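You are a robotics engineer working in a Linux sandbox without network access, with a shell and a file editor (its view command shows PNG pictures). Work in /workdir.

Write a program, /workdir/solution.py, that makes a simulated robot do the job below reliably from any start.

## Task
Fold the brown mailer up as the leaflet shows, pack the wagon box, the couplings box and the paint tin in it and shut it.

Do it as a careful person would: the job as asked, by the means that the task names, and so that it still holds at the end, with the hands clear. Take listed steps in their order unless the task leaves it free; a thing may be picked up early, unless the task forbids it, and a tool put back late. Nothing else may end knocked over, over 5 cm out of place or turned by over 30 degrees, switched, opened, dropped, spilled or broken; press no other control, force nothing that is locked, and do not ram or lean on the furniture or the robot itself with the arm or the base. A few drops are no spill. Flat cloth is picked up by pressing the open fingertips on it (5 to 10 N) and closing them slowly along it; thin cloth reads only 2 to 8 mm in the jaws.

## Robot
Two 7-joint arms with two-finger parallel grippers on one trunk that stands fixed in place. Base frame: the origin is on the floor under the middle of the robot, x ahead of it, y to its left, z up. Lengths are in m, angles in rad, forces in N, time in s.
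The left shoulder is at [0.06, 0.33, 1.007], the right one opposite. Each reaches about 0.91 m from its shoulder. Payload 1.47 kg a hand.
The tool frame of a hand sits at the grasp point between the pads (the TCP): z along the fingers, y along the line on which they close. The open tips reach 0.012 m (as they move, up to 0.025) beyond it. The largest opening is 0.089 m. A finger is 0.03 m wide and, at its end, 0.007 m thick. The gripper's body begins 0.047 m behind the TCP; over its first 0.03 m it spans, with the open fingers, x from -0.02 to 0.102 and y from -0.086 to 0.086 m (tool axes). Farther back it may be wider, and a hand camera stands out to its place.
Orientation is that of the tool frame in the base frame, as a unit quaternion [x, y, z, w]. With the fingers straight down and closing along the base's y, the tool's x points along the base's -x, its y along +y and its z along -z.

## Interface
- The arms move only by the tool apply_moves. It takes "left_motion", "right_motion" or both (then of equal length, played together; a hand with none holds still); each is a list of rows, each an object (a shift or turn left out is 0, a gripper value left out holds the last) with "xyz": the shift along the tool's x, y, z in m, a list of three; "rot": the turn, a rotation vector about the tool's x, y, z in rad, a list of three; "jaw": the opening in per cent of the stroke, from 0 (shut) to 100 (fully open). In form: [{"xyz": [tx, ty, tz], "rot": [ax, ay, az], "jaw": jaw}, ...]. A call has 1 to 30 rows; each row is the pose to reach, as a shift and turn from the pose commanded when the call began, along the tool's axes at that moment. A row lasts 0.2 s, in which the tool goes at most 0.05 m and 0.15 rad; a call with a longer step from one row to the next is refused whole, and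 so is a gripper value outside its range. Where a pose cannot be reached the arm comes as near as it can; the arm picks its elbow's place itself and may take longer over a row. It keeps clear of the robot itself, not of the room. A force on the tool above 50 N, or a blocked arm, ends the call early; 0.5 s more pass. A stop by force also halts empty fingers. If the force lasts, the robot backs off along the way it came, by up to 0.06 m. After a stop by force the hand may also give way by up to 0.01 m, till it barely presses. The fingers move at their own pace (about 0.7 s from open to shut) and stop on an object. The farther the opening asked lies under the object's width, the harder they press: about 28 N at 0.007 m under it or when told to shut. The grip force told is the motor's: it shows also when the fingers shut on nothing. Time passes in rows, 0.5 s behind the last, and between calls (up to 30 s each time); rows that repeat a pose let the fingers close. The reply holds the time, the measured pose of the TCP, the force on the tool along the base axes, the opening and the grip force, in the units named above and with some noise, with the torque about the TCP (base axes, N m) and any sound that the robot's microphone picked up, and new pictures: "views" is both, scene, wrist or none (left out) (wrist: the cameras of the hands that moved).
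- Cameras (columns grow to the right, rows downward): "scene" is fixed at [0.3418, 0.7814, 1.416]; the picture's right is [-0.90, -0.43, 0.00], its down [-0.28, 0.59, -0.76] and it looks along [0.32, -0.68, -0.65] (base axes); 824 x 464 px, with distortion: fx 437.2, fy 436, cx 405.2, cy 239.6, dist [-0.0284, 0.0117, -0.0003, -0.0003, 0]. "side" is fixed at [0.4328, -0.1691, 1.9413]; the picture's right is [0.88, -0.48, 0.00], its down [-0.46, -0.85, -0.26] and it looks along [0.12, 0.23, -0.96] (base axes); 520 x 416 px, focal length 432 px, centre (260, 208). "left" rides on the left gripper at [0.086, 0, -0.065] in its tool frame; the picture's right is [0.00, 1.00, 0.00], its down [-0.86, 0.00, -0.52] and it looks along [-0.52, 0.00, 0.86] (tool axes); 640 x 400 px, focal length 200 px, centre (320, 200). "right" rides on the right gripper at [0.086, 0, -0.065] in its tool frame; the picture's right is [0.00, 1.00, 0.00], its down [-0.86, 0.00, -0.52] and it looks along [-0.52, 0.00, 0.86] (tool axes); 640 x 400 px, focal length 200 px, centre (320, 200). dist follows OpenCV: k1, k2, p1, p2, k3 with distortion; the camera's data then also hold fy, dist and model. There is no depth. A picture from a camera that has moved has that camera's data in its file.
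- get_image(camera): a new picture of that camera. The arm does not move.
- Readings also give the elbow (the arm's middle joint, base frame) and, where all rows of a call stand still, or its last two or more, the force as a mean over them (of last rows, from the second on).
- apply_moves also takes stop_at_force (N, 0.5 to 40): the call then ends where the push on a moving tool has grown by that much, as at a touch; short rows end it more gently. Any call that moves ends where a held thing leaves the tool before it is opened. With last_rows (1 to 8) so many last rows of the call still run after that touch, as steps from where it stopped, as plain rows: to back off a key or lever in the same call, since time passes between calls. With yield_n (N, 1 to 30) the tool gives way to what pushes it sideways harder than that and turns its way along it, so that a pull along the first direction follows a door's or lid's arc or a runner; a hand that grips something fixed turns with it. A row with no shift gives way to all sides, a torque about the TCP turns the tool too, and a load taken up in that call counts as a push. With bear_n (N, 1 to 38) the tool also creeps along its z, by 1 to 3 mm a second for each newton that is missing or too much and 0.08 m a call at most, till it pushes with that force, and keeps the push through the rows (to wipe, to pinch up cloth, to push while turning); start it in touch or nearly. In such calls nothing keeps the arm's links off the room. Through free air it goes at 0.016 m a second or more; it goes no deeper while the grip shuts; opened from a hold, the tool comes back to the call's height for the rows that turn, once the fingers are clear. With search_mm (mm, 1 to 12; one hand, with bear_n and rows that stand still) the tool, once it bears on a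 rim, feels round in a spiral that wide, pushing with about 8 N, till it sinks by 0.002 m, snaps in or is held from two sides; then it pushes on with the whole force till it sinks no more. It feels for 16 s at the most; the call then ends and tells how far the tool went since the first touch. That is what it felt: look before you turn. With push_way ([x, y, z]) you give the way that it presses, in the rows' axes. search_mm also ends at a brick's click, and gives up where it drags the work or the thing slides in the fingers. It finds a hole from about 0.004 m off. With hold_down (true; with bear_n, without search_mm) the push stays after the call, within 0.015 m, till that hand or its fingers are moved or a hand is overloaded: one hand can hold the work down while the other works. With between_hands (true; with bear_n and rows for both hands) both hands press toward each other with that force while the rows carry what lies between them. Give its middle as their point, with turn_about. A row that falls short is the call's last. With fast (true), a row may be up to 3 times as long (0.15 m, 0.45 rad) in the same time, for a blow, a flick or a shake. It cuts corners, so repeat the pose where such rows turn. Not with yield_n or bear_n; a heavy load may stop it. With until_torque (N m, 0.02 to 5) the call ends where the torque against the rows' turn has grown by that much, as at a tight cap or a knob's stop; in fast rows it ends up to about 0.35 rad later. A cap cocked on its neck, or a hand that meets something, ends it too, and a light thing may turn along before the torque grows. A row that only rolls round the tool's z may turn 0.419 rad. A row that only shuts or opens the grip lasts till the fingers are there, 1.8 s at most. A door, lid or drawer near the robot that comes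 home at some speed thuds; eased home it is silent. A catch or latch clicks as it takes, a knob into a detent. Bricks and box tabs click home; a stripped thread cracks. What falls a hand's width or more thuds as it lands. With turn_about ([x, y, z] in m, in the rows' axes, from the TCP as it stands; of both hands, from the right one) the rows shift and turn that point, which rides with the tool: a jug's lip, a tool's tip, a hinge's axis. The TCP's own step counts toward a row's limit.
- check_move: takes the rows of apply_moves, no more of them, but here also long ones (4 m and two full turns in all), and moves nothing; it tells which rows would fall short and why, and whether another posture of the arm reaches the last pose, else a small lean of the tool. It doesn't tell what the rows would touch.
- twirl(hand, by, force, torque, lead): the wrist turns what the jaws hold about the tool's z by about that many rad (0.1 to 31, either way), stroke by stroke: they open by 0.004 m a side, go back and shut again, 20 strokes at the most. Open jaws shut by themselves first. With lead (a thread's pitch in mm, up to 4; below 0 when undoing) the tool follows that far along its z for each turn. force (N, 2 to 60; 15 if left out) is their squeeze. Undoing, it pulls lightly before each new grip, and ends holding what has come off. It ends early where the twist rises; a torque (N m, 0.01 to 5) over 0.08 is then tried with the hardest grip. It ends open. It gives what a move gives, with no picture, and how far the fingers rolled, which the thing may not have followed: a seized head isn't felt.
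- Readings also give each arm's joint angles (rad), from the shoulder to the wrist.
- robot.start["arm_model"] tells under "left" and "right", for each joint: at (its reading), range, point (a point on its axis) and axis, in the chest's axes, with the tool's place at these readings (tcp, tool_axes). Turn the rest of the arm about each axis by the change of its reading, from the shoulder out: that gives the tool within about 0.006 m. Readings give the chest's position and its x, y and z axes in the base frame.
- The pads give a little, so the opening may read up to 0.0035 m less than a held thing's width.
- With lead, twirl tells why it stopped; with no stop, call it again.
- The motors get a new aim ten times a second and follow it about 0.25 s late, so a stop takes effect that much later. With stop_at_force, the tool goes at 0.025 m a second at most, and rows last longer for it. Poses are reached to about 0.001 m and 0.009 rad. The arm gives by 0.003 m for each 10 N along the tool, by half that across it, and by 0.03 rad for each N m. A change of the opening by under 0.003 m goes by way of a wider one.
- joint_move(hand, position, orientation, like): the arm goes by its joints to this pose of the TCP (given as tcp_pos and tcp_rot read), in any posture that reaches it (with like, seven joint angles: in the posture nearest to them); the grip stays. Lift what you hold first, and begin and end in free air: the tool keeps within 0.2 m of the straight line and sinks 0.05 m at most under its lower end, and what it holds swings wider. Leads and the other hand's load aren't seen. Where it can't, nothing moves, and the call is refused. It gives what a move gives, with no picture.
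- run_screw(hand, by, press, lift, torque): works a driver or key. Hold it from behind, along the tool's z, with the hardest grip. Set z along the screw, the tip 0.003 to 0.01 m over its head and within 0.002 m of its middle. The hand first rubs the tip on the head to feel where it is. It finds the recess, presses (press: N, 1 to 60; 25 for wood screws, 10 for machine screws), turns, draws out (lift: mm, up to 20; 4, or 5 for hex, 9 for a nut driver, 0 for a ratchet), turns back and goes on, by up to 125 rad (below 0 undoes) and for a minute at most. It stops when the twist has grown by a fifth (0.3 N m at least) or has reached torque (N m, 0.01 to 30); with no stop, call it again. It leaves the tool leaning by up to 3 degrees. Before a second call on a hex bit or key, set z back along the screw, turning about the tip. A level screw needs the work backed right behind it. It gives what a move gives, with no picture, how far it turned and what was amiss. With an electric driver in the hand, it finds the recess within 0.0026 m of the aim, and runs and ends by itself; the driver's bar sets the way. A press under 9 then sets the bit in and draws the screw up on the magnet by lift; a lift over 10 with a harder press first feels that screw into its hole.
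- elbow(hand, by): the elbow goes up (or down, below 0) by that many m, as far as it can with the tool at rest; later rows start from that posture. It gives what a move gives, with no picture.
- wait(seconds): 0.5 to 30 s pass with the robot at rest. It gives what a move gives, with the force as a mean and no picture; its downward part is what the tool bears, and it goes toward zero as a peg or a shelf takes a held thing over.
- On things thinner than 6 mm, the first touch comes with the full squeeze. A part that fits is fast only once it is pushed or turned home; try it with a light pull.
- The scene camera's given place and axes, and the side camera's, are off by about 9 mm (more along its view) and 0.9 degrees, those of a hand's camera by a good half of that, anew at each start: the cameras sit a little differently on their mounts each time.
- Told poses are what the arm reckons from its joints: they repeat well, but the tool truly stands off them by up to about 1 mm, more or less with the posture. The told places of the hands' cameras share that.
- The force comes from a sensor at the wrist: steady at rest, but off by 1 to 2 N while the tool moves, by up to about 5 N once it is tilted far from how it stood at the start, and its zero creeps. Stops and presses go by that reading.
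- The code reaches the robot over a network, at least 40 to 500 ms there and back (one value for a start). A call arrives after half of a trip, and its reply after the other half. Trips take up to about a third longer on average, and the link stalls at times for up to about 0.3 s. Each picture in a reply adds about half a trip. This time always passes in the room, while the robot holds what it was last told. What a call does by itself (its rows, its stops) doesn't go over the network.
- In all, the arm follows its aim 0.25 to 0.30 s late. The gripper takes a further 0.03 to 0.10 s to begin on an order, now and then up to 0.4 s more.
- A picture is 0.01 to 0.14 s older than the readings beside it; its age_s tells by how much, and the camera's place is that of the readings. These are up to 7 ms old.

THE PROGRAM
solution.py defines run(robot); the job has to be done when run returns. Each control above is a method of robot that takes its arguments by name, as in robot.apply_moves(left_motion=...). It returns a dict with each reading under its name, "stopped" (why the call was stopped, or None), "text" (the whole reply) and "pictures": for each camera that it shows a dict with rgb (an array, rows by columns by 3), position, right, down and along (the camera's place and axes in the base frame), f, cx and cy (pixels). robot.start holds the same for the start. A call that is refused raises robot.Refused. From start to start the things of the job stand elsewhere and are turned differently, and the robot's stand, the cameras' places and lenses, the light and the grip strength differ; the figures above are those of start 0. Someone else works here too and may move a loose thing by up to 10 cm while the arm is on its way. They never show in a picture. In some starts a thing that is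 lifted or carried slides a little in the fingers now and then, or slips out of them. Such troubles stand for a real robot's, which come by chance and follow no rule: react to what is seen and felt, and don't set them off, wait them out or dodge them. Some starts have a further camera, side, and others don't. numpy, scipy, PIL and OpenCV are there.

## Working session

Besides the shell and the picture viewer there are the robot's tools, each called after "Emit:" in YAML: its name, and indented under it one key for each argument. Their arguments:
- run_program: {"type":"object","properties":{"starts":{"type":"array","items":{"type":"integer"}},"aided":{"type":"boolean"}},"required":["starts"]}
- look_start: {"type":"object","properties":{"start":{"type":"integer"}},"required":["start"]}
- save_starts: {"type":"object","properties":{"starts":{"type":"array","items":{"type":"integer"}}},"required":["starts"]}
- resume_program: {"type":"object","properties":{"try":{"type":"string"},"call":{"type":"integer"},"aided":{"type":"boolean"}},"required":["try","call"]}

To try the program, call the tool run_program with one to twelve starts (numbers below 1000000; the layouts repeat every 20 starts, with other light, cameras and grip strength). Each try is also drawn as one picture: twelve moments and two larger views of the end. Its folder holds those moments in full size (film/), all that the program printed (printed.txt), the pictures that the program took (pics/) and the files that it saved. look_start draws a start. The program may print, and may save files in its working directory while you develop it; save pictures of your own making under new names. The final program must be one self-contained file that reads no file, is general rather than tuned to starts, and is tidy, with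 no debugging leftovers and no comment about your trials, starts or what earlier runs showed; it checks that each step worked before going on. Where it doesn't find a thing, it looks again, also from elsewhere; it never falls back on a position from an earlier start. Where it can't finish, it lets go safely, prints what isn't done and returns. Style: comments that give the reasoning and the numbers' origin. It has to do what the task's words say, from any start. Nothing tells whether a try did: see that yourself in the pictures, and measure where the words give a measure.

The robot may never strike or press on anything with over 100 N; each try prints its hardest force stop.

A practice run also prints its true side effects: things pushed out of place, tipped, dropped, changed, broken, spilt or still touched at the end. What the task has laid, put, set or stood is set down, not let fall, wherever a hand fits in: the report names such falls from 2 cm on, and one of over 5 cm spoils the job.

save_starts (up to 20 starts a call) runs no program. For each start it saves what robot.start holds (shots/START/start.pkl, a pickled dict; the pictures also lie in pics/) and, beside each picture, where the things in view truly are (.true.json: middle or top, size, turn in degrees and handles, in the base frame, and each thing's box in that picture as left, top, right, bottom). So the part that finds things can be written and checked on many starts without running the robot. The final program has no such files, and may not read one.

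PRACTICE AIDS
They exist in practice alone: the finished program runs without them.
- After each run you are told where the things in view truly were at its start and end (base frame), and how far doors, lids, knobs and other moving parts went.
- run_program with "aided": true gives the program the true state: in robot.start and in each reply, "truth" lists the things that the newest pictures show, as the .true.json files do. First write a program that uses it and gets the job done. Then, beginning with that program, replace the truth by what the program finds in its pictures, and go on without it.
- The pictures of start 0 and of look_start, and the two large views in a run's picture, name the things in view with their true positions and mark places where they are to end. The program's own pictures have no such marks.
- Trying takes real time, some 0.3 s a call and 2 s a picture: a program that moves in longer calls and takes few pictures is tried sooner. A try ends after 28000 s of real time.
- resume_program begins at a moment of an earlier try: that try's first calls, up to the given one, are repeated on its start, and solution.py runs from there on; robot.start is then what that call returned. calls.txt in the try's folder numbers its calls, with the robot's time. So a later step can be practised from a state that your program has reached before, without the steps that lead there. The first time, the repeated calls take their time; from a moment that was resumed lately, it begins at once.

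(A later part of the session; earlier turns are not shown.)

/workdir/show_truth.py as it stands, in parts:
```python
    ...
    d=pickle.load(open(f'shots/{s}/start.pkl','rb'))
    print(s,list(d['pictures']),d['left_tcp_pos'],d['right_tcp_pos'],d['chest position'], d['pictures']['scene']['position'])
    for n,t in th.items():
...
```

View /workdir/pics/leaf.png

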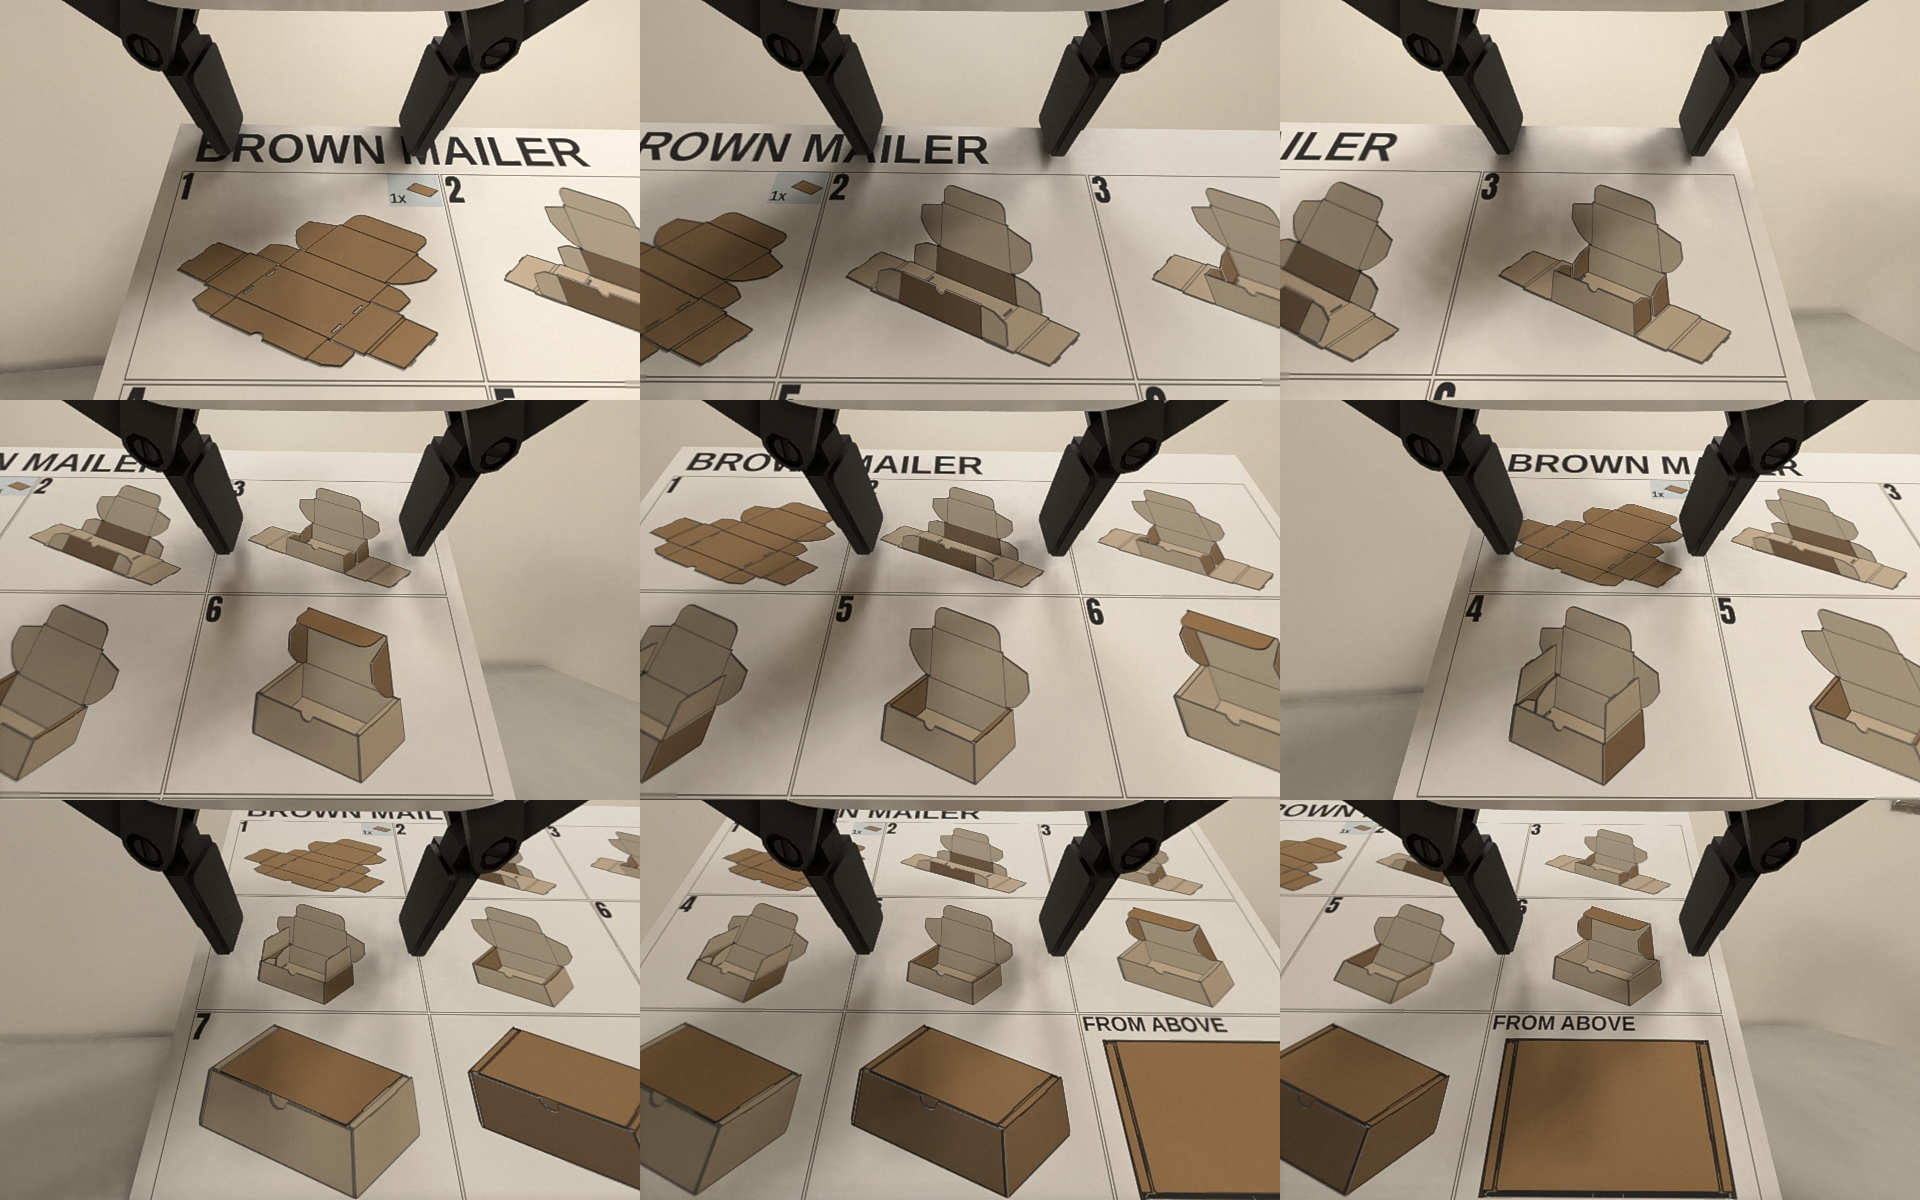

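```bash
cd /workdir; cat > ortho.py <<'E'
import numpy as np, cv2, json, glob
def load(f):
    c=json.load(open(f.replace('.png','.json'))); c['rgb']=cv2.imread(f)[:,:,::-1]
    for k in ('position','right','down','along'): c[k]=np.array(c[k])
    return c
def project(c,P):
    d=P-c['position']; z=d@c['along']; x=d@c['right']/z; y=d@c['down']/z
    if 'dist' in c:
        k1,k2,p1,p2,k3=c['dist']; r=x*x+y*y; g=1+k1*r+k2*r*r+k3*r**3
        x,y=x*g+2*p1*x*y+p2*(r+2*x*x),y*g+p1*(r+2*y*y)+2*p2*x*y
    return np.stack([c['cx']+c['f']*x,c['cy']+c.get('fy',c['f'])*y],-1)
if __name__=='__main__':
    fs=sorted(glob.glob('runs/003_start12/pics/*_left.png'))[1:7]
    c0=np.array([0.374,0.158,0.743]); yaw=-15.2
    f=np.array([np.cos(np.radians(yaw)),np.sin(np.radians(yaw)),0]); l=np.array([-f[1],f[0],0])
    S=3
    U,V=np.meshgrid(np.arange(-240*S,240*S)/S/1000,np.arange(300*S,-130*S,-1)/S/1000)
    P=c0+V[...,None]*f-U[...,None]*l
    out=np.zeros(U.shape+(3,),np.uint8); best=np.full(U.shape,9.)
    for fn in fs:
        c=load(fn); uv=project(c,P).astype(np.float32)-0.5
        im=cv2.remap(c['rgb'],uv[...,0],uv[...,1],cv2.INTER_CUBIC)
        d=np.linalg.norm(P-c['position'],axis=-1)
        ok=(uv[...,0]>1)&(uv[...,0]<638)&(uv[...,1]>1)&(uv[...,1]<232)&(d<best)&((P-c['position'])@c['along']>0)
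        out[ok]=im[ok]; best[ok]=d[ok]
    for k in range(-240,241,20):
        cv2.line(out,((k+240)*S,0),((k+240)*S,12),(0,0,255),1); cv2.putText(out,str(k),((k+240)*S-12,26),0,0.4,(0,0,255))
    for k in range(-120,301,20):
        cv2.line(out,(0,(300-k)*S),(12,(300-k)*S),(0,0,255),1); cv2.putText(out,str(k),(14,(300-k)*S+4),0,0.4,(0,0,255))
    cv2.imwrite('pics/ortho.png',out[:,:,::-1])
E
python3 ortho.py
```

```text
(no output)
```

View /workdir/pics/ortho.png

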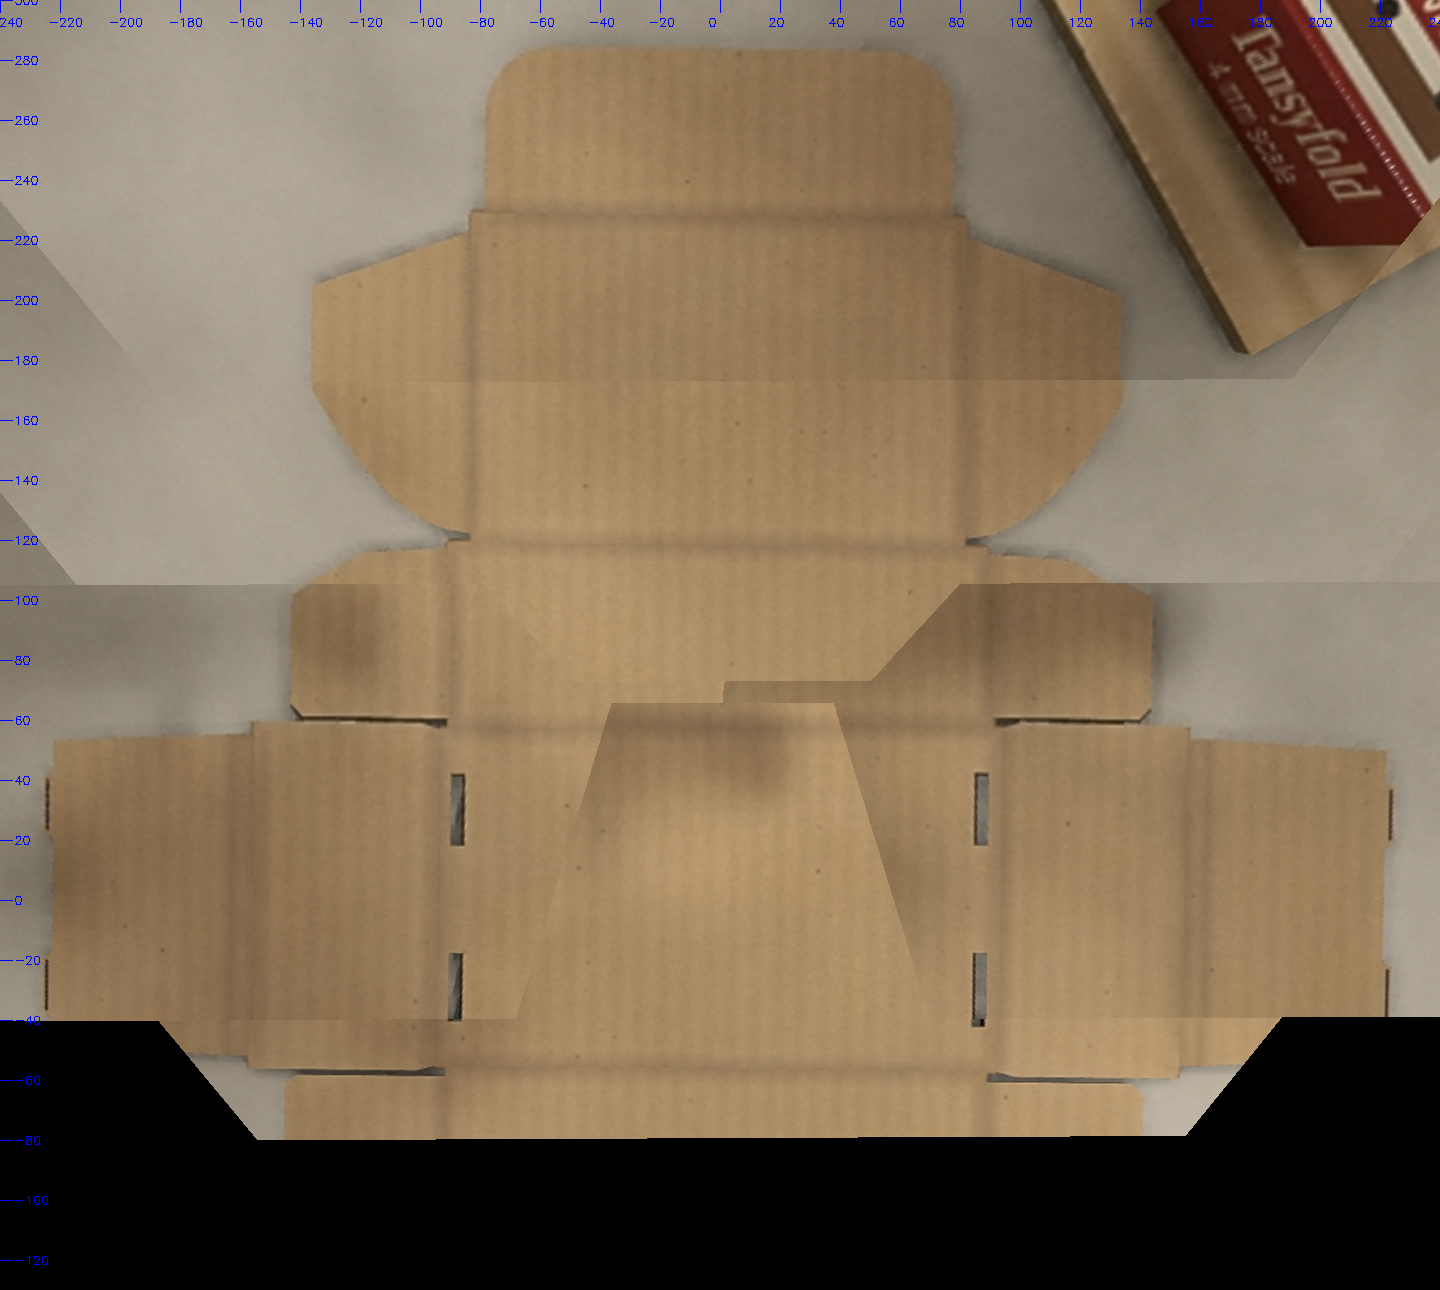

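```bash
cd /workdir; cat > geom_avg.py <<'E'
import json,glob,numpy as np,collections
acc=collections.defaultdict(list)
for s in range(20):
    th={}
    for f in glob.glob(f'shots/{s}/pics/*.true.json'):
        for t in json.load(open(f))['things']: th[t['name']]=t
    c=np.array(th['brown mailer']['centre']); y=np.radians(th['brown mailer']['yaw'])
    R=np.array([[np.cos(y),np.sin(y),0],[-np.sin(y),np.cos(y),0],[0,0,1]])
    for n,t in th.items():
        if 'pivot' in t:
            for k,p in [('pivot',t['pivot']),('centre',t['centre'])]+[('handle',h) for h in t.get('handles',[])]:
                q=R@(np.array(p)-c)*1000
                m=n.replace('brown mailer ','')
                if m.startswith('left'): q[0]*=-1
                acc[(m.replace('left ','').replace('right ',''),k)].append(q)
for k in sorted(acc): print(k,np.round(np.mean(acc[k],0),1),len(acc[k]))
E
python3 geom_avg.py
```

```text
('back ear', 'centre') [114.8  85.8   0. ] 34
('back ear', 'handle') [134.3  81.9   0. ] 34
('back ear', 'pivot') [89.9 87.9  0. ] 34
('back wall', 'centre') [-0.1 87.4  0. ] 20
('back wall', 'pivot') [-0.  56.6  0. ] 20
('front ear', 'centre') [115.1 -85.4   0. ] 13
('front ear', 'handle') [134.4 -81.7   0. ] 13
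('front ear', 'pivot') [ 90.1 -87.6   0. ] 13
('front wall', 'centre') [ -0.1 -86.7   0. ] 16
('front wall', 'pivot') [ -0.  -56.3   0. ] 16
('inner wall', 'centre') [191.2   0.2   0. ] 17
('inner wall', 'handle') [2.135e+02 1.000e-01 0.000e+00] 17
('inner wall', 'pivot') [161.3   0.2   0. ] 17
('lid', 'centre') [  0.  172.5   0. ] 17
('lid', 'pivot') [ -0.  117.5   0. ] 17
('lid wing', 'centre') [104.2 173.2   0. ] 25
('lid wing', 'handle') [125.9 184.8   0. ] 25
('lid wing', 'pivot') [ 81.9 170.9   0. ] 25
('outer wall', 'centre') [124.1   0.2   0. ] 35
('outer wall', 'pivot') [93.3  0.   0. ] 35
('tuck flap', 'centre') [ -0.  254.4   0. ] 6
('tuck flap', 'handle') [1.000e-01 2.735e+02 0.000e+00] 6
('tuck flap', 'pivot') [ -0.  227.1   0. ] 6
('wall top', 'centre') [157.9   0.2   0. ] 22
('wall top', 'pivot') [154.2   0.3   0. ] 22
```

```bash
cd /workdir
cat > lib0.py <<'E'
import numpy as np, json, time
from scipy.spatial.transform import Rotation as Rot
np.set_printoptions(precision=1,suppress=True,linewidth=200)
def unit(v):
    v=np.asarray(v,float); return v/np.linalg.norm(v)
def axes(z,x):
    z=unit(z); x=np.asarray(x,float); x=unit(x-z*(x@z)); return np.stack([x,np.cross(z,x),z],1)
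def rot(axis,deg): return Rot.from_rotvec(unit(axis)*np.radians(deg)).as_matrix()
def tip_len(w): return 59.1+np.sqrt(55**2-(w/2-9)**2)+61-150
U,V,W=np.eye(3)
class Rig:
    """poses in mailer frame, mm"""
    def __init__(s,robot):
        s.r=robot; s.o=robot.start; s.cmd={}; s.jaw={}
        for h in ('left','right'):
            s.cmd[h]=s.meas_base(h); s.jaw[h]=100 if s.o[h+'_gripper_width']>0.085 else s.o[h+'_gripper_width']/0.00089
        s.c=np.zeros(3); s.A=np.eye(3); s.T={}
        s.note(s.o)
    def note(s,o):
        for t in o.get('truth',[]) or []: s.T[t['name'].replace('brown mailer ','')]=t
    def frame_truth(s):
        t=s.T['brown mailer']; s.c=np.array([t['centre'][0],t['centre'][1],0.74]); s.A=rot(W,t['yaw'])
    def angles(s):
        return ' '.join(f"{''.join(w[0] for w in t['name'].split()[2:])}={t['now']:.0f}" for t in sorted(s.o.get('truth',[]),key=lambda t:t['name']) if 'now' in t)+' '+' '.join(f"M{np.round(s.A.T@(np.array(t['centre'])-s.c)*1000)} {t['yaw']} {t['tilt']}" for t in s.o.get('truth',[]) if t['name']=='brown mailer')
    def meas_base(s,h):
        return np.array(s.o[h+'_tcp_pos']),Rot.from_quat(s.o[h+'_tcp_rot']).as_matrix()
    def local(s,pose): return s.A.T@(pose[0]-s.c)*1000,s.A.T@pose[1]
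    def meas(s,h): return s.local(s.meas_base(h))
    def at(s,h): return s.local(s.cmd[h])
    def force(s,h): return s.A.T@np.array(s.o[h+'_force'])
    def sync(s,h): s.cmd[h]=s.meas_base(h)
    def dense(s,h,way,step,turn):
        p,R=s.at(h); j=s.jaw[h]; out=[]
        for w in way:
            q=np.asarray(w[0],float); Q=w[1]; k=w[2] if len(w)>2 and w[2] is not None else j
            rv=Rot.from_matrix(Q@R.T).as_rotvec()
            n=max(1,int(np.ceil(max(np.linalg.norm(q-p)/step,np.linalg.norm(rv)/turn)-1e-6)))
            for i in range(1,n+1): out.append((p+(q-p)*i/n,Rot.from_rotvec(rv*i/n).as_matrix()@R,j+(k-j)*i/n))
            p,R,j=q,Q,k
        return out
    def go(s,left=None,right=None,step=40,turn=0.14,**kw):
        rows={h:s.dense(h,w,step,turn) for h,w in (('left',left),('right',right)) if w}
        n=max(len(r) for r in rows.values())
        for r in rows.values(): r+= [r[-1]]*(n-len(r))
        for a in range(0,n,30):
            args={}
            for h,r in rows.items():
                p,R=s.at(h)
                args[h+'_motion']=[dict(xyz=list(R.T@(q-p)/1000),rot=list(Rot.from_matrix(R.T@Q).as_rotvec()),jaw=float(np.clip(j,0,100))) for q,Q,j in r[a:a+30]]
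            s.o=s.r.apply_moves(**args,**kw); s.note(s.o)
            for h,r in rows.items():
                q,Q,j=r[a:a+30][-1]; s.cmd[h]=(s.c+s.A@q/1000,s.A@Q); s.jaw[h]=j
            if s.o['stopped']:
                for h in rows: s.sync(h)
                break
        return s.o
    def look(s,cam):
        o=s.r.get_image(camera=cam); s.note(o); s.o={**s.o,**o}; return o
    def wait(s,t):
        s.o=s.r.wait(seconds=t); s.note(s.o)
    def say(s,tag,hands=('left','right')):
        print(f"{tag} t={s.o['time']:.0f}",*[f"{h[0].upper()} p{s.meas(h)[0]} e{s.meas(h)[0]-s.at(h)[0]} F{s.force(h)} w{s.o[h+'_gripper_width']*1000:.1f}" for h in hands],'|',s.angles(),'|',s.o['stopped'] or '')
def tipat(p,R,off=(0,0,0),w=0):
    """TCP pose with the point off (tool axes, z from the tip) at p"""
    return np.asarray(p,float)-R@(np.array(off,float)+[0,0,tip_len(w)]),R,w/0.89
E
cat > exp.py <<'E'
def run(robot):
    g=Rig(robot); g.frame_truth()
    RL=rot(V,-20)@axes(-W,-V)
    RR=rot(V,20)@axes(-W,-V)
    g.go(left=[tipat((-55,25,120),RL)],right=[tipat((50,-140,120),RR)]); g.say('above')
    g.go(left=[tipat((-55,25,15),RL)],right=[tipat((50,-140,15),RR)]); g.say('near')
    g.wait(0.5); g.say('wait')
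    g.go(left=[tipat((-55,25,-2),RL)],stop_at_force=8,step=2); g.say('hold'); print(g.o['text'])
    g.go(right=[tipat((50,-140,-4),RR)],stop_at_force=2,step=1); g.say('table')
    p,R=g.at('right')
    g.go(right=[(p+[0,0,0.7],R)]); g.say('up')
    p,R=g.at('right')
    g.go(right=[(p+[0,14,0],R)],stop_at_force=3,step=1,views='both'); g.say('edge')
    p,R=g.at('right')
    for a in [3,6,10,15,20,30,45,60,75,90]:
        c,s=np.cos(np.radians(a)),np.sin(np.radians(a))
        g.go(right=[(p+[0,61-61*c,min(61*s,45)],R)]*3,step=3); g.say(f'a{a}',['right'])
        if a in (10,45,90): g.look('scene'); g.say('  pic',['right'])
    p,R=g.at('right')
    g.go(right=[(p+[0,-60,0],R)],step=5,views='scene'); g.say('back')
    g.wait(3); g.say('3s')
    g.wait(20); g.say('20s')
E
cat lib0.py exp.py > solution.py
```

```text
(no output)
```

Emit:
run_program:
  starts: [4]
  aided: true

```text
start 4: the program ran to its end; ended at 61 s after 23 calls; force stops 0; side effects: mailer is still touched; picture: runs/004_start4/film.png
truly, at the start (base frame, m): brown mailer middle [0.45, 0.115, 0.741], turned -64.0 degrees; wagon box middle [0.698, -0.181, 0.761], turned -59.0 degrees; brown mailer inside top [0.453, 0.116, 0.743], turned -64.0 degrees; couplings box middle [0.632, -0.226, 0.756], turned -70.0 degrees; paint tin middle [0.556, -0.243, 0.761], turned -63.0 degrees; brown mailer left outer wall middle [0.395, 0.226, 0.741], turned to -0.0 degrees (shut 90.0, open 0.0); brown mailer left back ear middle [0.476, 0.255, 0.741], turned to 0.0 degrees (shut 90.0, open 0.0); brown mailer left wall top middle [0.381, 0.257, 0.741], turned to 0.0 degrees (shut 90.0, open 0.0); brown mailer back wall middle [0.528, 0.153, 0.741], turned to -0.0 degrees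 (shut 90.0, open 0.0); brown mailer left front ear middle [0.322, 0.181, 0.741], turned to -0.0 degrees (shut 90.0, open 0.0); brown mailer front wall middle [0.372, 0.077, 0.741], turned to 0.0 degrees (shut 90.0, open 0.0); brown mailer left inner wall middle [0.366, 0.287, 0.741], turned to 0.0 degrees (shut 90.0, open 0.0); brown mailer left lid wing middle [0.56, 0.284, 0.741], turned to 0.0 degrees (shut 90.0, open 0.0); brown mailer lid middle [0.605, 0.19, 0.741], turned to -0.0 degrees (shut 90.0, open 0.0); brown mailer right outer wall middle [0.504, 0.003, 0.741], turned to -0.0 degrees (shut 90.0, open 0.0); brown mailer right back ear middle [0.577, 0.049, 0.741], turned to 0.0 degrees (shut 90.0, open 0.0)
truly, at the end (base frame, m): brown mailer middle [0.455, 0.116, 0.741], turned -63.0 degrees; wagon box middle [0.698, -0.181, 0.761], turned -59.0 degrees; brown mailer inside top [0.458, 0.118, 0.743], turned -63.0 degrees; couplings box middle [0.632, -0.226, 0.756], turned -70.0 degrees; paint tin middle [0.556, -0.243, 0.761], turned -63.0 degrees; brown mailer left outer wall middle [0.398, 0.227, 0.741], turned to 0.0 degrees (shut 90.0, open 0.0); brown mailer left back ear middle [0.479, 0.258, 0.742], turned to 0.0 degrees (shut 90.0, open 0.0); brown mailer back wall middle [0.532, 0.156, 0.741], turned to 0.0 degrees (shut 90.0, open 0.0); brown mailer front wall middle [0.377, 0.077, 0.742], turned to 0.0 degrees (shut 90.0, open 0.0); brown mailer left wall top middle [0.383, 0.257, 0.741], turned to -0.0 degrees (shut 90.0, open 0.0); brown mailer right front ear middle [0.431, -0.025, 0.742], turned to 0.0 degrees (shut 90.0, open 0.0); brown mailer left front ear middle [0.326, 0.18, 0.742], turned to 0.0 degrees (shut 90.0, open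 0.0); brown mailer left inner wall middle [0.368, 0.287, 0.741], turned to 0.0 degrees (shut 90.0, open 0.0); brown mailer left lid wing middle [0.561, 0.288, 0.742], turned to 0.0 degrees (shut 90.0, open 0.0); brown mailer right outer wall middle [0.511, 0.006, 0.741], turned to 0.0 degrees (shut 90.0, open 0.0); brown mailer lid middle [0.608, 0.195, 0.741], turned to -0.0 degrees (shut 90.0, open 0.0)
truly, parts that move: brown mailer left outer wall turns from 90 (shut) to 0 (open) degrees: -0 at the start, -0 to -0 on the way, 0 at the end; brown mailer left back ear turns from 90 (shut) to 0 (open) degrees: 0 at the start, 0 to 0 on the way, 0 at the end; brown mailer left wall top turns from 90 (shut) to 0 (open) degrees: 0 at the start, 0 to 0 on the way, -0 at the end; brown mailer back wall turns from 90 (shut) to 0 (open) degrees: -0 at the start, -0 to -0 on the way, 0 at the end; brown mailer left front ear turns from 90 (shut) to 0 (open) degrees: -0 at the start, -0 to -0 on the way, 0 at the end; brown mailer front wall turns from 90 (shut) to 0 (open) degrees: 0 at the start, 0 to 0 on the way, 0 at the end; brown mailer left inner wall turns from 90 (shut) to 0 (open) degrees: 0 at the start, 0 to 0 on the way, 0 at the end; brown mailer left lid wing turns from 90 (shut) to 0 (open) degrees: 0 at the start, 0 to 0 on the way, 0 at the end
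t=20 R p[  58.9 -125.5   35. ] e[ 0.7  0.1 -0.5] F[-0.3  0.  -0.2] w0.0 | bw=0 fw=0 lbe=0 lfe=0 liw=-0 llw=0 low=0 lwt=-0 l=-0 rfe=0 row=0 M[1. 4. 1.] -63.0 0 | 
  pic t=20 R p[  58.9 -125.5   35. ] e[ 0.7  0.1 -0.5] F[-0.3  0.  -0.2] w0.0 | bw=0 fw=0 lbe=0 lfe=0 liw=-0 llw=0 low=0 lwt=-0 l=-0 rfe=0 row=0 M[1. 4. 1.] -63.0 0 | 
a15 t=22 R p[  58.1 -124.6   40.7] e[-0.1 -0.1  0. ] F[-0.1 -0.2 -0.4] w0.0 | bw=0 fw=0 lbe=0 lfe=0 liw=-0 llw=0 low=0 lwt=-0 l=-0 rfe=0 row=0 M[1. 4. 1.] -63.0 0 | 
a20 t=23 R p[  58.9 -122.7   45.3] e[ 0.7  0.1 -0.5] F[-0.3 -0.2 -0.1] w0.0 | bw=0 fw=0 lbe=0 lfe=0 liw=-0 llw=0 low=0 lwt=-0 l=-0 rfe=0 row=0 M[1. 4. 1.] -63.0 0 | 
a30 t=25 R p[  58.8 -118.1   55.3] e[ 0.6  0.2 -0.1] F[-0.3 -0.5  0.1] w0.0 | bw=0 fw=0 lbe=0 lfe=0 liw=-0 llw=0 low=0 lwt=-0 l=-0 rfe=0 row=0 M[1. 4. 1.] -63.0 0 | 
a45 t=27 R p[  58.5 -108.8   67.7] e[ 0.4 -0.1 -0.3] F[-0.  -0.3 -0.2] w0.0 | bw=0 fw=0 lbe=0 lfe=0 liw=-0 llw=0 low=0 lwt=-0 l=-0 rfe=0 row=0 M[1. 4. 1.] -63.0 0 | 
  pic t=27 R p[  58.5 -108.8   67.7] e[ 0.4 -0.1 -0.3] F[-0.  -0.3 -0.2] w0.0 | bw=0 fw=0 lbe=0 lfe=0 liw=-0 llw=0 low=0 lwt=-0 l=-0 rfe=0 row=0 M[1. 4. 1.] -63.0 0 | 
a60 t=30 R p[ 58.8 -96.3  70. ] e[ 0.6 -0.3  0.1] F[-0.4 -0.4 -0.3] w0.0 | bw=0 fw=0 lbe=0 lfe=0 liw=-0 llw=0 low=0 lwt=-0 rfe=0 row=0 rwt=-0 M[1. 4. 1.] -63.0 0 | 
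a75 t=32 R p[ 58.8 -81.5  70.5] e[ 0.6 -0.2  0.6] F[-0.4 -0.1 -0.3] w0.0 | bw=0 fw=0 lbe=0 lfe=0 liw=-0 llw=0 low=0 lwt=-0 rfe=0 row=0 rwt=-0 M[1. 4. 1.] -63.0 0 | 
a90 t=34 R p[ 58.5 -65.9  70.3] e[ 0.3 -0.4  0.4] F[ 0.  -0.1 -0.4] w0.0 | bw=0 fw=0 lbe=0 lfe=0 liw=-0 llw=0 low=0 lwt=-0 rfe=0 row=0 rwt=-0 M[1. 5. 1.] -63.0 0 | 
  pic t=34 R p[ 58.5 -65.9  70.3] e[ 0.3 -0.4  0.4] F[ 0.  -0.1 -0.4] w0.0 | bw=0 fw=0 lbe=0 lfe=0 liw=-0 llw=0 low=0 lwt=-0 rfe=0 row=0 rwt=-0 M[1. 5. 1.] -63.0 0 | 
back t=37 L p[-63.   25.4  27.8] e[0.  0.  0.3] F[ 0.5 -0.1  0.3] w0.0 R p[  58.3 -126.    70. ] e[ 0.1 -0.5  0.1] F[-0.3 -0.1 -0.6] w0.0 | bw=0 fw=0 lbe=0 lfe=0 liw=-0 llw=0 low=0 lwt=-0 l=0 rfe=0 row=0 M[1. 5. 1.] -63.0 0 | 
3s t=41 L p[-63.   25.4  27.7] e[0.  0.  0.2] F[0.6 0.1 0.7] w0.0 R p[  58.5 -125.8   70. ] e[ 0.3 -0.2  0.1] F[-0.3 -0.1 -0.1] w0.0 | bw=0 fw=0 lbe=0 lfe=0 liw=-0 llw=0 low=0 lwt=-0 l=-0 rfe=0 row=0 M[1. 5. 1.] -63.0 0 | 
20s t=61 L p[-63.   25.4  27.7] e[0.  0.  0.2] F[ 0.5 -0.3  0.6] w0.0 R p[  58.5 -125.8   70. ] e[ 0.3 -0.2  0.1] F[ 0.  -0.1 -0.4] w0.0 | bw=0 fw=0 lbe=0 lfe=0 liw=0 llw=0 low=0 lwt=-0 l=-0 rfe=0 row=0 M[1. 5. 1.] -63.0 0 |
```

```bash
cd /workdir; head -36 runs/004_start4/printed.txt | cut -c1-200
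```

```text
above t=2 L p[-63.5  25.  142.7] e[-0.2 -0.  -0.2] F[0.  0.1 0.1] w0.0 R p[  58.  -139.9  142.8] e[-0.4  0.1 -0.1] F[-0.3  0.  -0.6] w0.0 | bw=-0 fw=0 lbe=0 lfe=-0 liw=0 llw=0 low=-0 lwt=0 l=-0 rfe=-0
near t=4 L p[-63.1  24.9  37.2] e[ 0.2 -0.1 -0.7] F[ 0.6  0.4 -0.3] w0.0 R p[  58.3 -140.8   37.5] e[-0.1 -0.8 -0.4] F[-0.4 -0.1 -0.6] w0.0 | bw=-0 fw=0 lbe=0 lfe=-0 liw=0 llw=0 low=-0 lwt=0 l=-0 rfe=
wait t=6 L p[-63.3  25.   37.7] e[ 0.1 -0.  -0.2] F[ 0.7 -0.2  0.1] w0.0 R p[  58.7 -140.7   37.7] e[ 0.3 -0.7 -0.2] F[-0.2 -0.4 -0.4] w0.0 | bw=-0 fw=0 lbe=0 lfe=-0 liw=0 llw=0 low=-0 lwt=0 l=-0 rfe=
hold t=8 L p[-63.   25.4  27.5] e[0. 0. 0.] F[-0.4 -0.8  2.7] w0.0 R p[  58.6 -140.7   37.7] e[ 0.3 -0.7 -0.2] F[ 0.1 -0.3 -0.2] w0.0 | bw=0 fw=0 lbe=0 lfe=0 liw=-0 llw=0 low=0 lwt=-0 l=0 rfe=-0 row=0
time: 7.9
left_tcp_pos: [0.4452, 0.1828, 0.7675]
left_tcp_rot: [-0.222, 0.959, -0.17, 0.038]
left_force: [-0.9, 0.0, 2.7]
left_wrist_torque: [0.06, -0.01, 0.02]
left_gripper_width: 0.0
left_grasp_force: 16.1
left_joint angles: [2.244, -0.396, -2.094, 2.644, -0.354, 0.112, -2.257]
left_elbow: [0.1809, 0.409, 1.2669]
right_tcp_pos: [0.3492, 0.0006, 0.7777]
right_tcp_rot: [-0.222, 0.959, 0.17, -0.039]
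right_force: [-0.2, -0.2, -0.2]
right_wrist_torque: [0.01, -0.03, -0.02]
right_gripper_width: 0.0
right_grasp_force: 15.9
right_joint angles: [2.669, -0.586, -2.012, 2.438, -0.445, 0.419, -2.62]
right_elbow: [0.243, -0.3702, 1.2391]
left joints allow a turn about the tool's z of: [1.396, -6.283]
chest position: [-0.0, -0.0001, 1.0072]
chest axes: [[1.0, 0.0, 0.0001], [0.0, 1.0, 0.0], [-0.0001, 0.0, 1.0]]
stopped in row 9 (left hand): the force on the tool changed by as much as was asked; the commanded pose now lies on the row's line, as far along as the tool got
table t=12 L p[-63.1  25.3  27.7] e[-0.  -0.1  0.2] F[0.5 0.1 0.9] w0.0 R p[  58.2 -140.5   24.2] e[0. 0. 0.] F[-0.2 -0.2  0.3] w0.0 | bw=0 fw=0 lbe=0 lfe=0 liw=-0 llw=0 low=0 lwt=-0 l=0 rfe=-0 row=0 
up t=12 L p[-63.1  25.3  27.7] e[-0.  -0.1  0.2] F[ 0.4 -0.4  1.1] w0.0 R p[  58.1 -140.6   25.3] e[-0.1 -0.   0.4] F[-0.3 -0.2 -0.1] w0.0 | bw=-0 fw=0 lbe=0 lfe=0 liw=-0 llw=0 low=0 lwt=-0 l=0 rfe=-0
edge t=16 L p[-63.1  25.5  27.7] e[-0.1  0.   0.2] F[0.7 0.  0.5] w0.0 R p[  58.1 -127.    25.2] e[-0.1 -0.5  0.3] F[-0.2 -0.  -0.3] w0.0 | bw=0 fw=-0 lbe=0 lfe=0 liw=-0 llw=0 low=0 lwt=-0 l=0 rfe=0 r
a3 t=17 R p[  58.9 -126.8   28.3] e[ 0.7 -0.4  0.2] F[-0.3 -0.6 -0.3] w0.0 | bw=0 fw=0 lbe=0 lfe=0 liw=-0 llw=0 low=0 lwt=-0 l=0 rfe=0 row=0 M[1. 4. 1.] -63.0 0 | 
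a6 t=19 R p[  58.7 -126.5   31.3] e[ 0.5 -0.3  0. ] F[-0.3  0.3 -0.4] w0.0 | bw=0 fw=0 lbe=0 lfe=0 liw=-0 llw=0 low=0 lwt=-0 l=-0 rfe=0 row=0 M[1. 4. 1.] -63.0 0 | 
a10 t=20 R p[  58.9 -125.5   35. ] e[ 0.7  0.1 -0.5] F[-0.3  0.  -0.2] w0.0 | bw=0 fw=0 lbe=0 lfe=0 liw=-0 llw=0 low=0 lwt=-0 l=-0 rfe=0 row=0 M[1. 4. 1.] -63.0 0 | 
  pic t=20 R p[  58.9 -125.5   35. ] e[ 0.7  0.1 -0.5] F[-0.3  0.  -0.2] w0.0 | bw=0 fw=0 lbe=0 lfe=0 liw=-0 llw=0 low=0 lwt=-0 l=-0 rfe=0 row=0 M[1. 4. 1.] -63.0 0 | 
a15 t=22 R p[  58.1 -124.6   40.7] e[-0.1 -0.1  0. ] F[-0.1 -0.2 -0.4] w0.0 | bw=0 fw=0 lbe=0 lfe=0 liw=-0 llw=0 low=0 lwt=-0 l=-0 rfe=0 row=0 M[1. 4. 1.] -63.0 0 | 
a20 t=23 R p[  58.9 -122.7   45.3] e[ 0.7  0.1 -0.5] F[-0.3 -0.2 -0.1] w0.0 | bw=0 fw=0 lbe=0 lfe=0 liw=-0 llw=0 low=0 lwt=-0 l=-0 rfe=0 row=0 M[1. 4. 1.] -63.0 0 | 
a30 t=25 R p[  58.8 -118.1   55.3] e[ 0.6  0.2 -0.1] F[-0.3 -0.5  0.1] w0.0 | bw=0 fw=0 lbe=0 lfe=0 liw=-0 llw=0 low=0 lwt=-0 l=-0 rfe=0 row=0 M[1. 4. 1.] -63.0 0 | 
a45 t=27 R p[  58.5 -108.8   67.7] e[ 0.4 -0.1 -0.3] F[-0.  -0.3 -0.2] w0.0 | bw=0 fw=0 lbe=0 lfe=0 liw=-0 llw=0 low=0 lwt=-0 l=-0 rfe=0 row=0 M[1. 4. 1.] -63.0 0 | 
```

View /workdir/runs/004_start4/film.png

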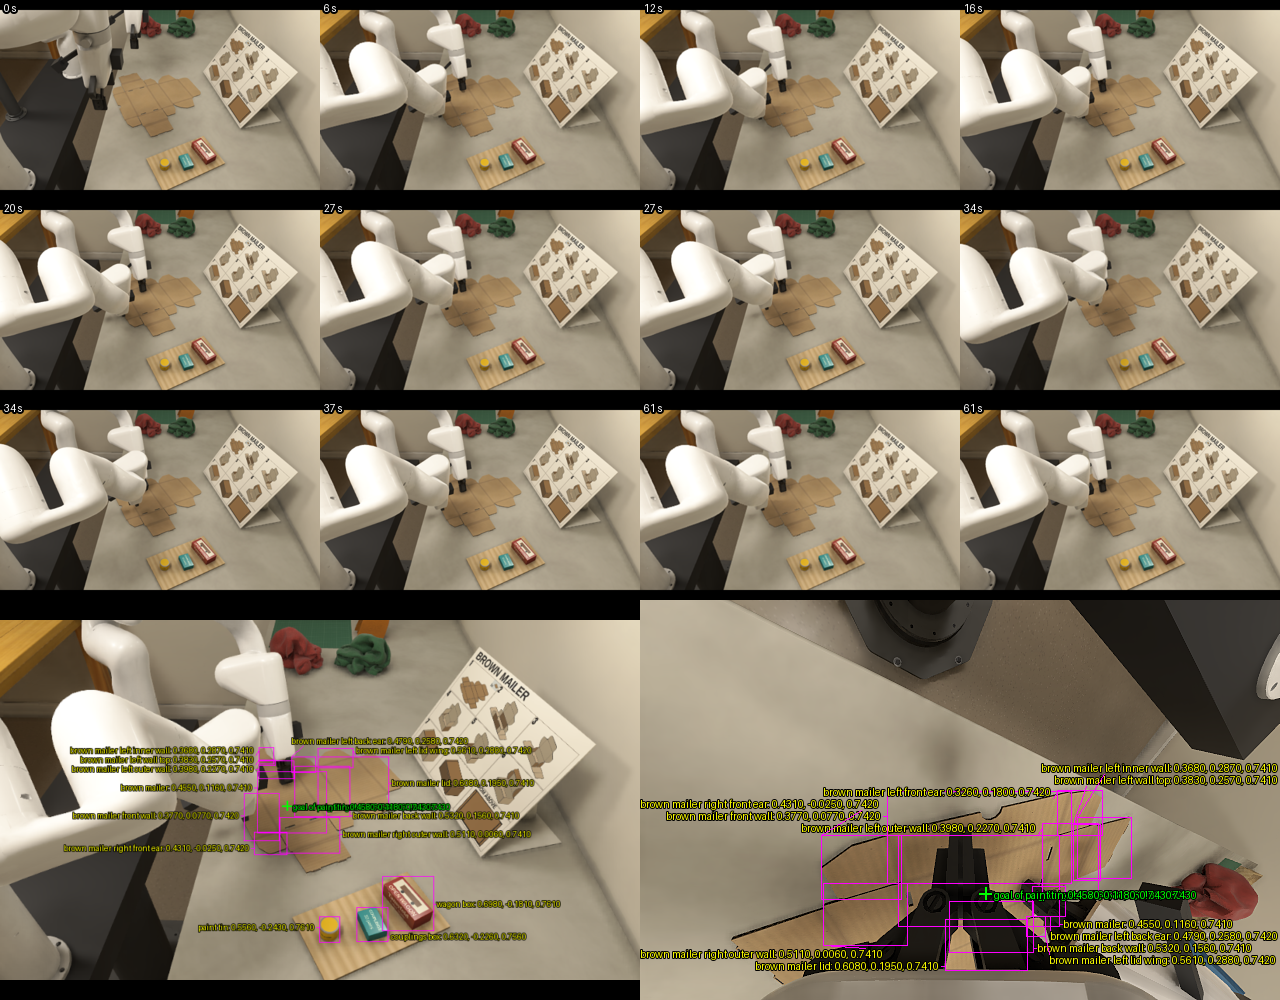

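```bash
cd /workdir; cat >> lib0.py <<'E'
_log=open('log.txt','w')
def print(*a):
    _log.write(' '.join(str(x) for x in a)+'\n'); _log.flush()
def hold(g,h,n=12):
    p,R=g.at(h)
    g.go(**{h:[(p,R)]*6},bear_n=n,hold_down=True,push_way=list(R.T@-W)); g.sync(h)
E
cat > exp.py <<'E'
def run(robot):
    g=Rig(robot); g.frame_truth()
    RL=rot(V,-20)@axes(-W,-V)
    RR=rot(V,20)@axes(-W,-V)
    g.go(left=[tipat((-55,-20,120),RL),tipat((-55,-20,10),RL)],right=[tipat((50,-140,120),RR),tipat((50,-140,10),RR)])
    g.go(left=[tipat((-55,-20,-2),RL)],stop_at_force=3,step=2); 
    hold(g,'left',15); g.say('hold'); print(g.o['text'].split('\n')[-1])
    g.go(right=[tipat((50,-140,-4),RR)],stop_at_force=2,step=1); g.say('table')
    p,R=g.at('right')
    g.go(right=[(p+[0,0,0.3],R)]); g.say('up')
    p,R=g.at('right')
    g.go(right=[(p+[0,14,0],R)],stop_at_force=3,step=1,views='both'); g.say('edge')
    p,R=g.at('right')
    g.go(right=[(p+[0,2,0],R)]); g.say('press')
    for a in [3,6,10,15,20,30,45,60,75,90]:
        c,s=np.cos(np.radians(a)),np.sin(np.radians(a))
        g.go(right=[(p+[0,63-61*c,min(61*s,45)],R)]*3,step=3); g.say(f'a{a}')
    p,R=g.at('right')
    g.go(right=[(p+[0,-60,0],R)],step=5,views='both'); g.say('back')
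    g.wait(3); g.say('3s')
    g.wait(20); g.say('20s')
E
cat lib0.py exp.py > solution.py
```

```text
(no output)
```

Emit:
run_program:
  starts: [4]
  aided: true

```text
start 4: the program ran to its end; ended at 60 s after 20 calls; force stops 0; side effects: mailer is still touched; picture: runs/005_start4/film.png
truly, at the start (base frame, m): brown mailer middle [0.45, 0.115, 0.741], turned -64.0 degrees; wagon box middle [0.698, -0.181, 0.761], turned -59.0 degrees; brown mailer inside top [0.453, 0.116, 0.743], turned -64.0 degrees; couplings box middle [0.632, -0.226, 0.756], turned -70.0 degrees; paint tin middle [0.556, -0.243, 0.761], turned -63.0 degrees; brown mailer left outer wall middle [0.395, 0.226, 0.741], turned to -0.0 degrees (shut 90.0, open 0.0); brown mailer left back ear middle [0.476, 0.255, 0.741], turned to 0.0 degrees (shut 90.0, open 0.0); brown mailer left wall top middle [0.381, 0.257, 0.741], turned to 0.0 degrees (shut 90.0, open 0.0); brown mailer back wall middle [0.528, 0.153, 0.741], turned to -0.0 degrees (shut 90.0, open 0.0); brown mailer left front ear middle [0.322, 0.181, 0.741], turned to -0.0 degrees (shut 90.0, open 0.0); brown mailer front wall middle [0.372, 0.077, 0.741], turned to 0.0 degrees (shut 90.0, open 0.0); brown mailer left inner wall middle [0.366, 0.287, 0.741], turned to 0.0 degrees (shut 90.0, open 0.0); brown mailer left lid wing middle [0.56, 0.284, 0.741], turned to 0.0 degrees (shut 90.0, open 0.0); brown mailer lid middle [0.605, 0.19, 0.741], turned to -0.0 degrees (shut 90.0, open 0.0); brown mailer right outer wall middle [0.504, 0.003, 0.741], turned to -0.0 degrees (shut 90.0, open 0.0); brown mailer right back ear middle [0.577, 0.049, 0.741], turned to 0.0 degrees (shut 90.0,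 open 0.0)
truly, at the end (base frame, m): brown mailer middle [0.452, 0.114, 0.741], turned -64.0 degrees; wagon box middle [0.698, -0.181, 0.761], turned -59.0 degrees; brown mailer inside top [0.456, 0.116, 0.743], turned -64.0 degrees; couplings box middle [0.632, -0.226, 0.756], turned -70.0 degrees; paint tin middle [0.556, -0.243, 0.761], turned -63.0 degrees; brown mailer left outer wall middle [0.397, 0.226, 0.742], turned to 0.0 degrees (shut 90.0, open 0.0); brown mailer left front ear middle [0.324, 0.18, 0.742], turned to 0.0 degrees (shut 90.0, open 0.0); brown mailer front wall middle [0.374, 0.076, 0.742], turned to 0.9 degrees (shut 90.0, open 0.0); brown mailer left wall top middle [0.382, 0.256, 0.742], turned to -0.0 degrees (shut 90.0, open 0.0); brown mailer right front ear middle [0.426, -0.026, 0.742], turned to -0.0 degrees (shut 90.0, open 0.0); brown mailer left back ear middle [0.478, 0.255, 0.742], turned to 0.0 degrees (shut 90.0, open 0.0); brown mailer back wall middle [0.53, 0.153, 0.742], turned to 0.0 degrees (shut 90.0, open 0.0); brown mailer left inner wall middle [0.367, 0.286, 0.742], turned to -0.0 degrees (shut 90.0, open 0.0); brown mailer right outer wall middle [0.507, 0.003, 0.742], turned to 0.0 degrees (shut 90.0, open 0.0); brown mailer right wall top middle [0.522, -0.027, 0.742], turned to -0.0 degrees (shut 90.0, open 0.0); brown mailer left lid wing middle [0.561, 0.285, 0.741], turned to 0.0 degrees (shut 90.0, open 0.0)
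truly, parts that move: brown mailer left outer wall turns from 90 (shut) to 0 (open) degrees: -0 at the start, -0 to -0 on the way, 0 at the end; brown mailer left back ear turns from 90 (shut) to 0 (open) degrees: 0 at the start, 0 to 0 on the way, 0 at the end; brown mailer left wall top turns from 90 (shut) to 0 (open) degrees: 0 at the start, 0 to 0 on the way, -0 at the end; brown mailer back wall turns from 90 (shut) to 0 (open) degrees: -0 at the start, -0 to -0 on the way, 0 at the end; brown mailer left front ear turns from 90 (shut) to 0 (open) degrees: -0 at the start, -0 to -0 on the way, 0 at the end; brown mailer front wall turns from 90 (shut) to 0 (open) degrees: 0 at the start, 0 to 2.4 on the way, 0.9 at the end; brown mailer left inner wall turns from 90 (shut) to 0 (open) degrees: 0 at the start, 0 to 0 on the way, -0 at the end; brown mailer left lid wing turns from 90 (shut) to 0 (open) degrees: 0 at the start, 0 to 0 on the way, 0 at the end
```

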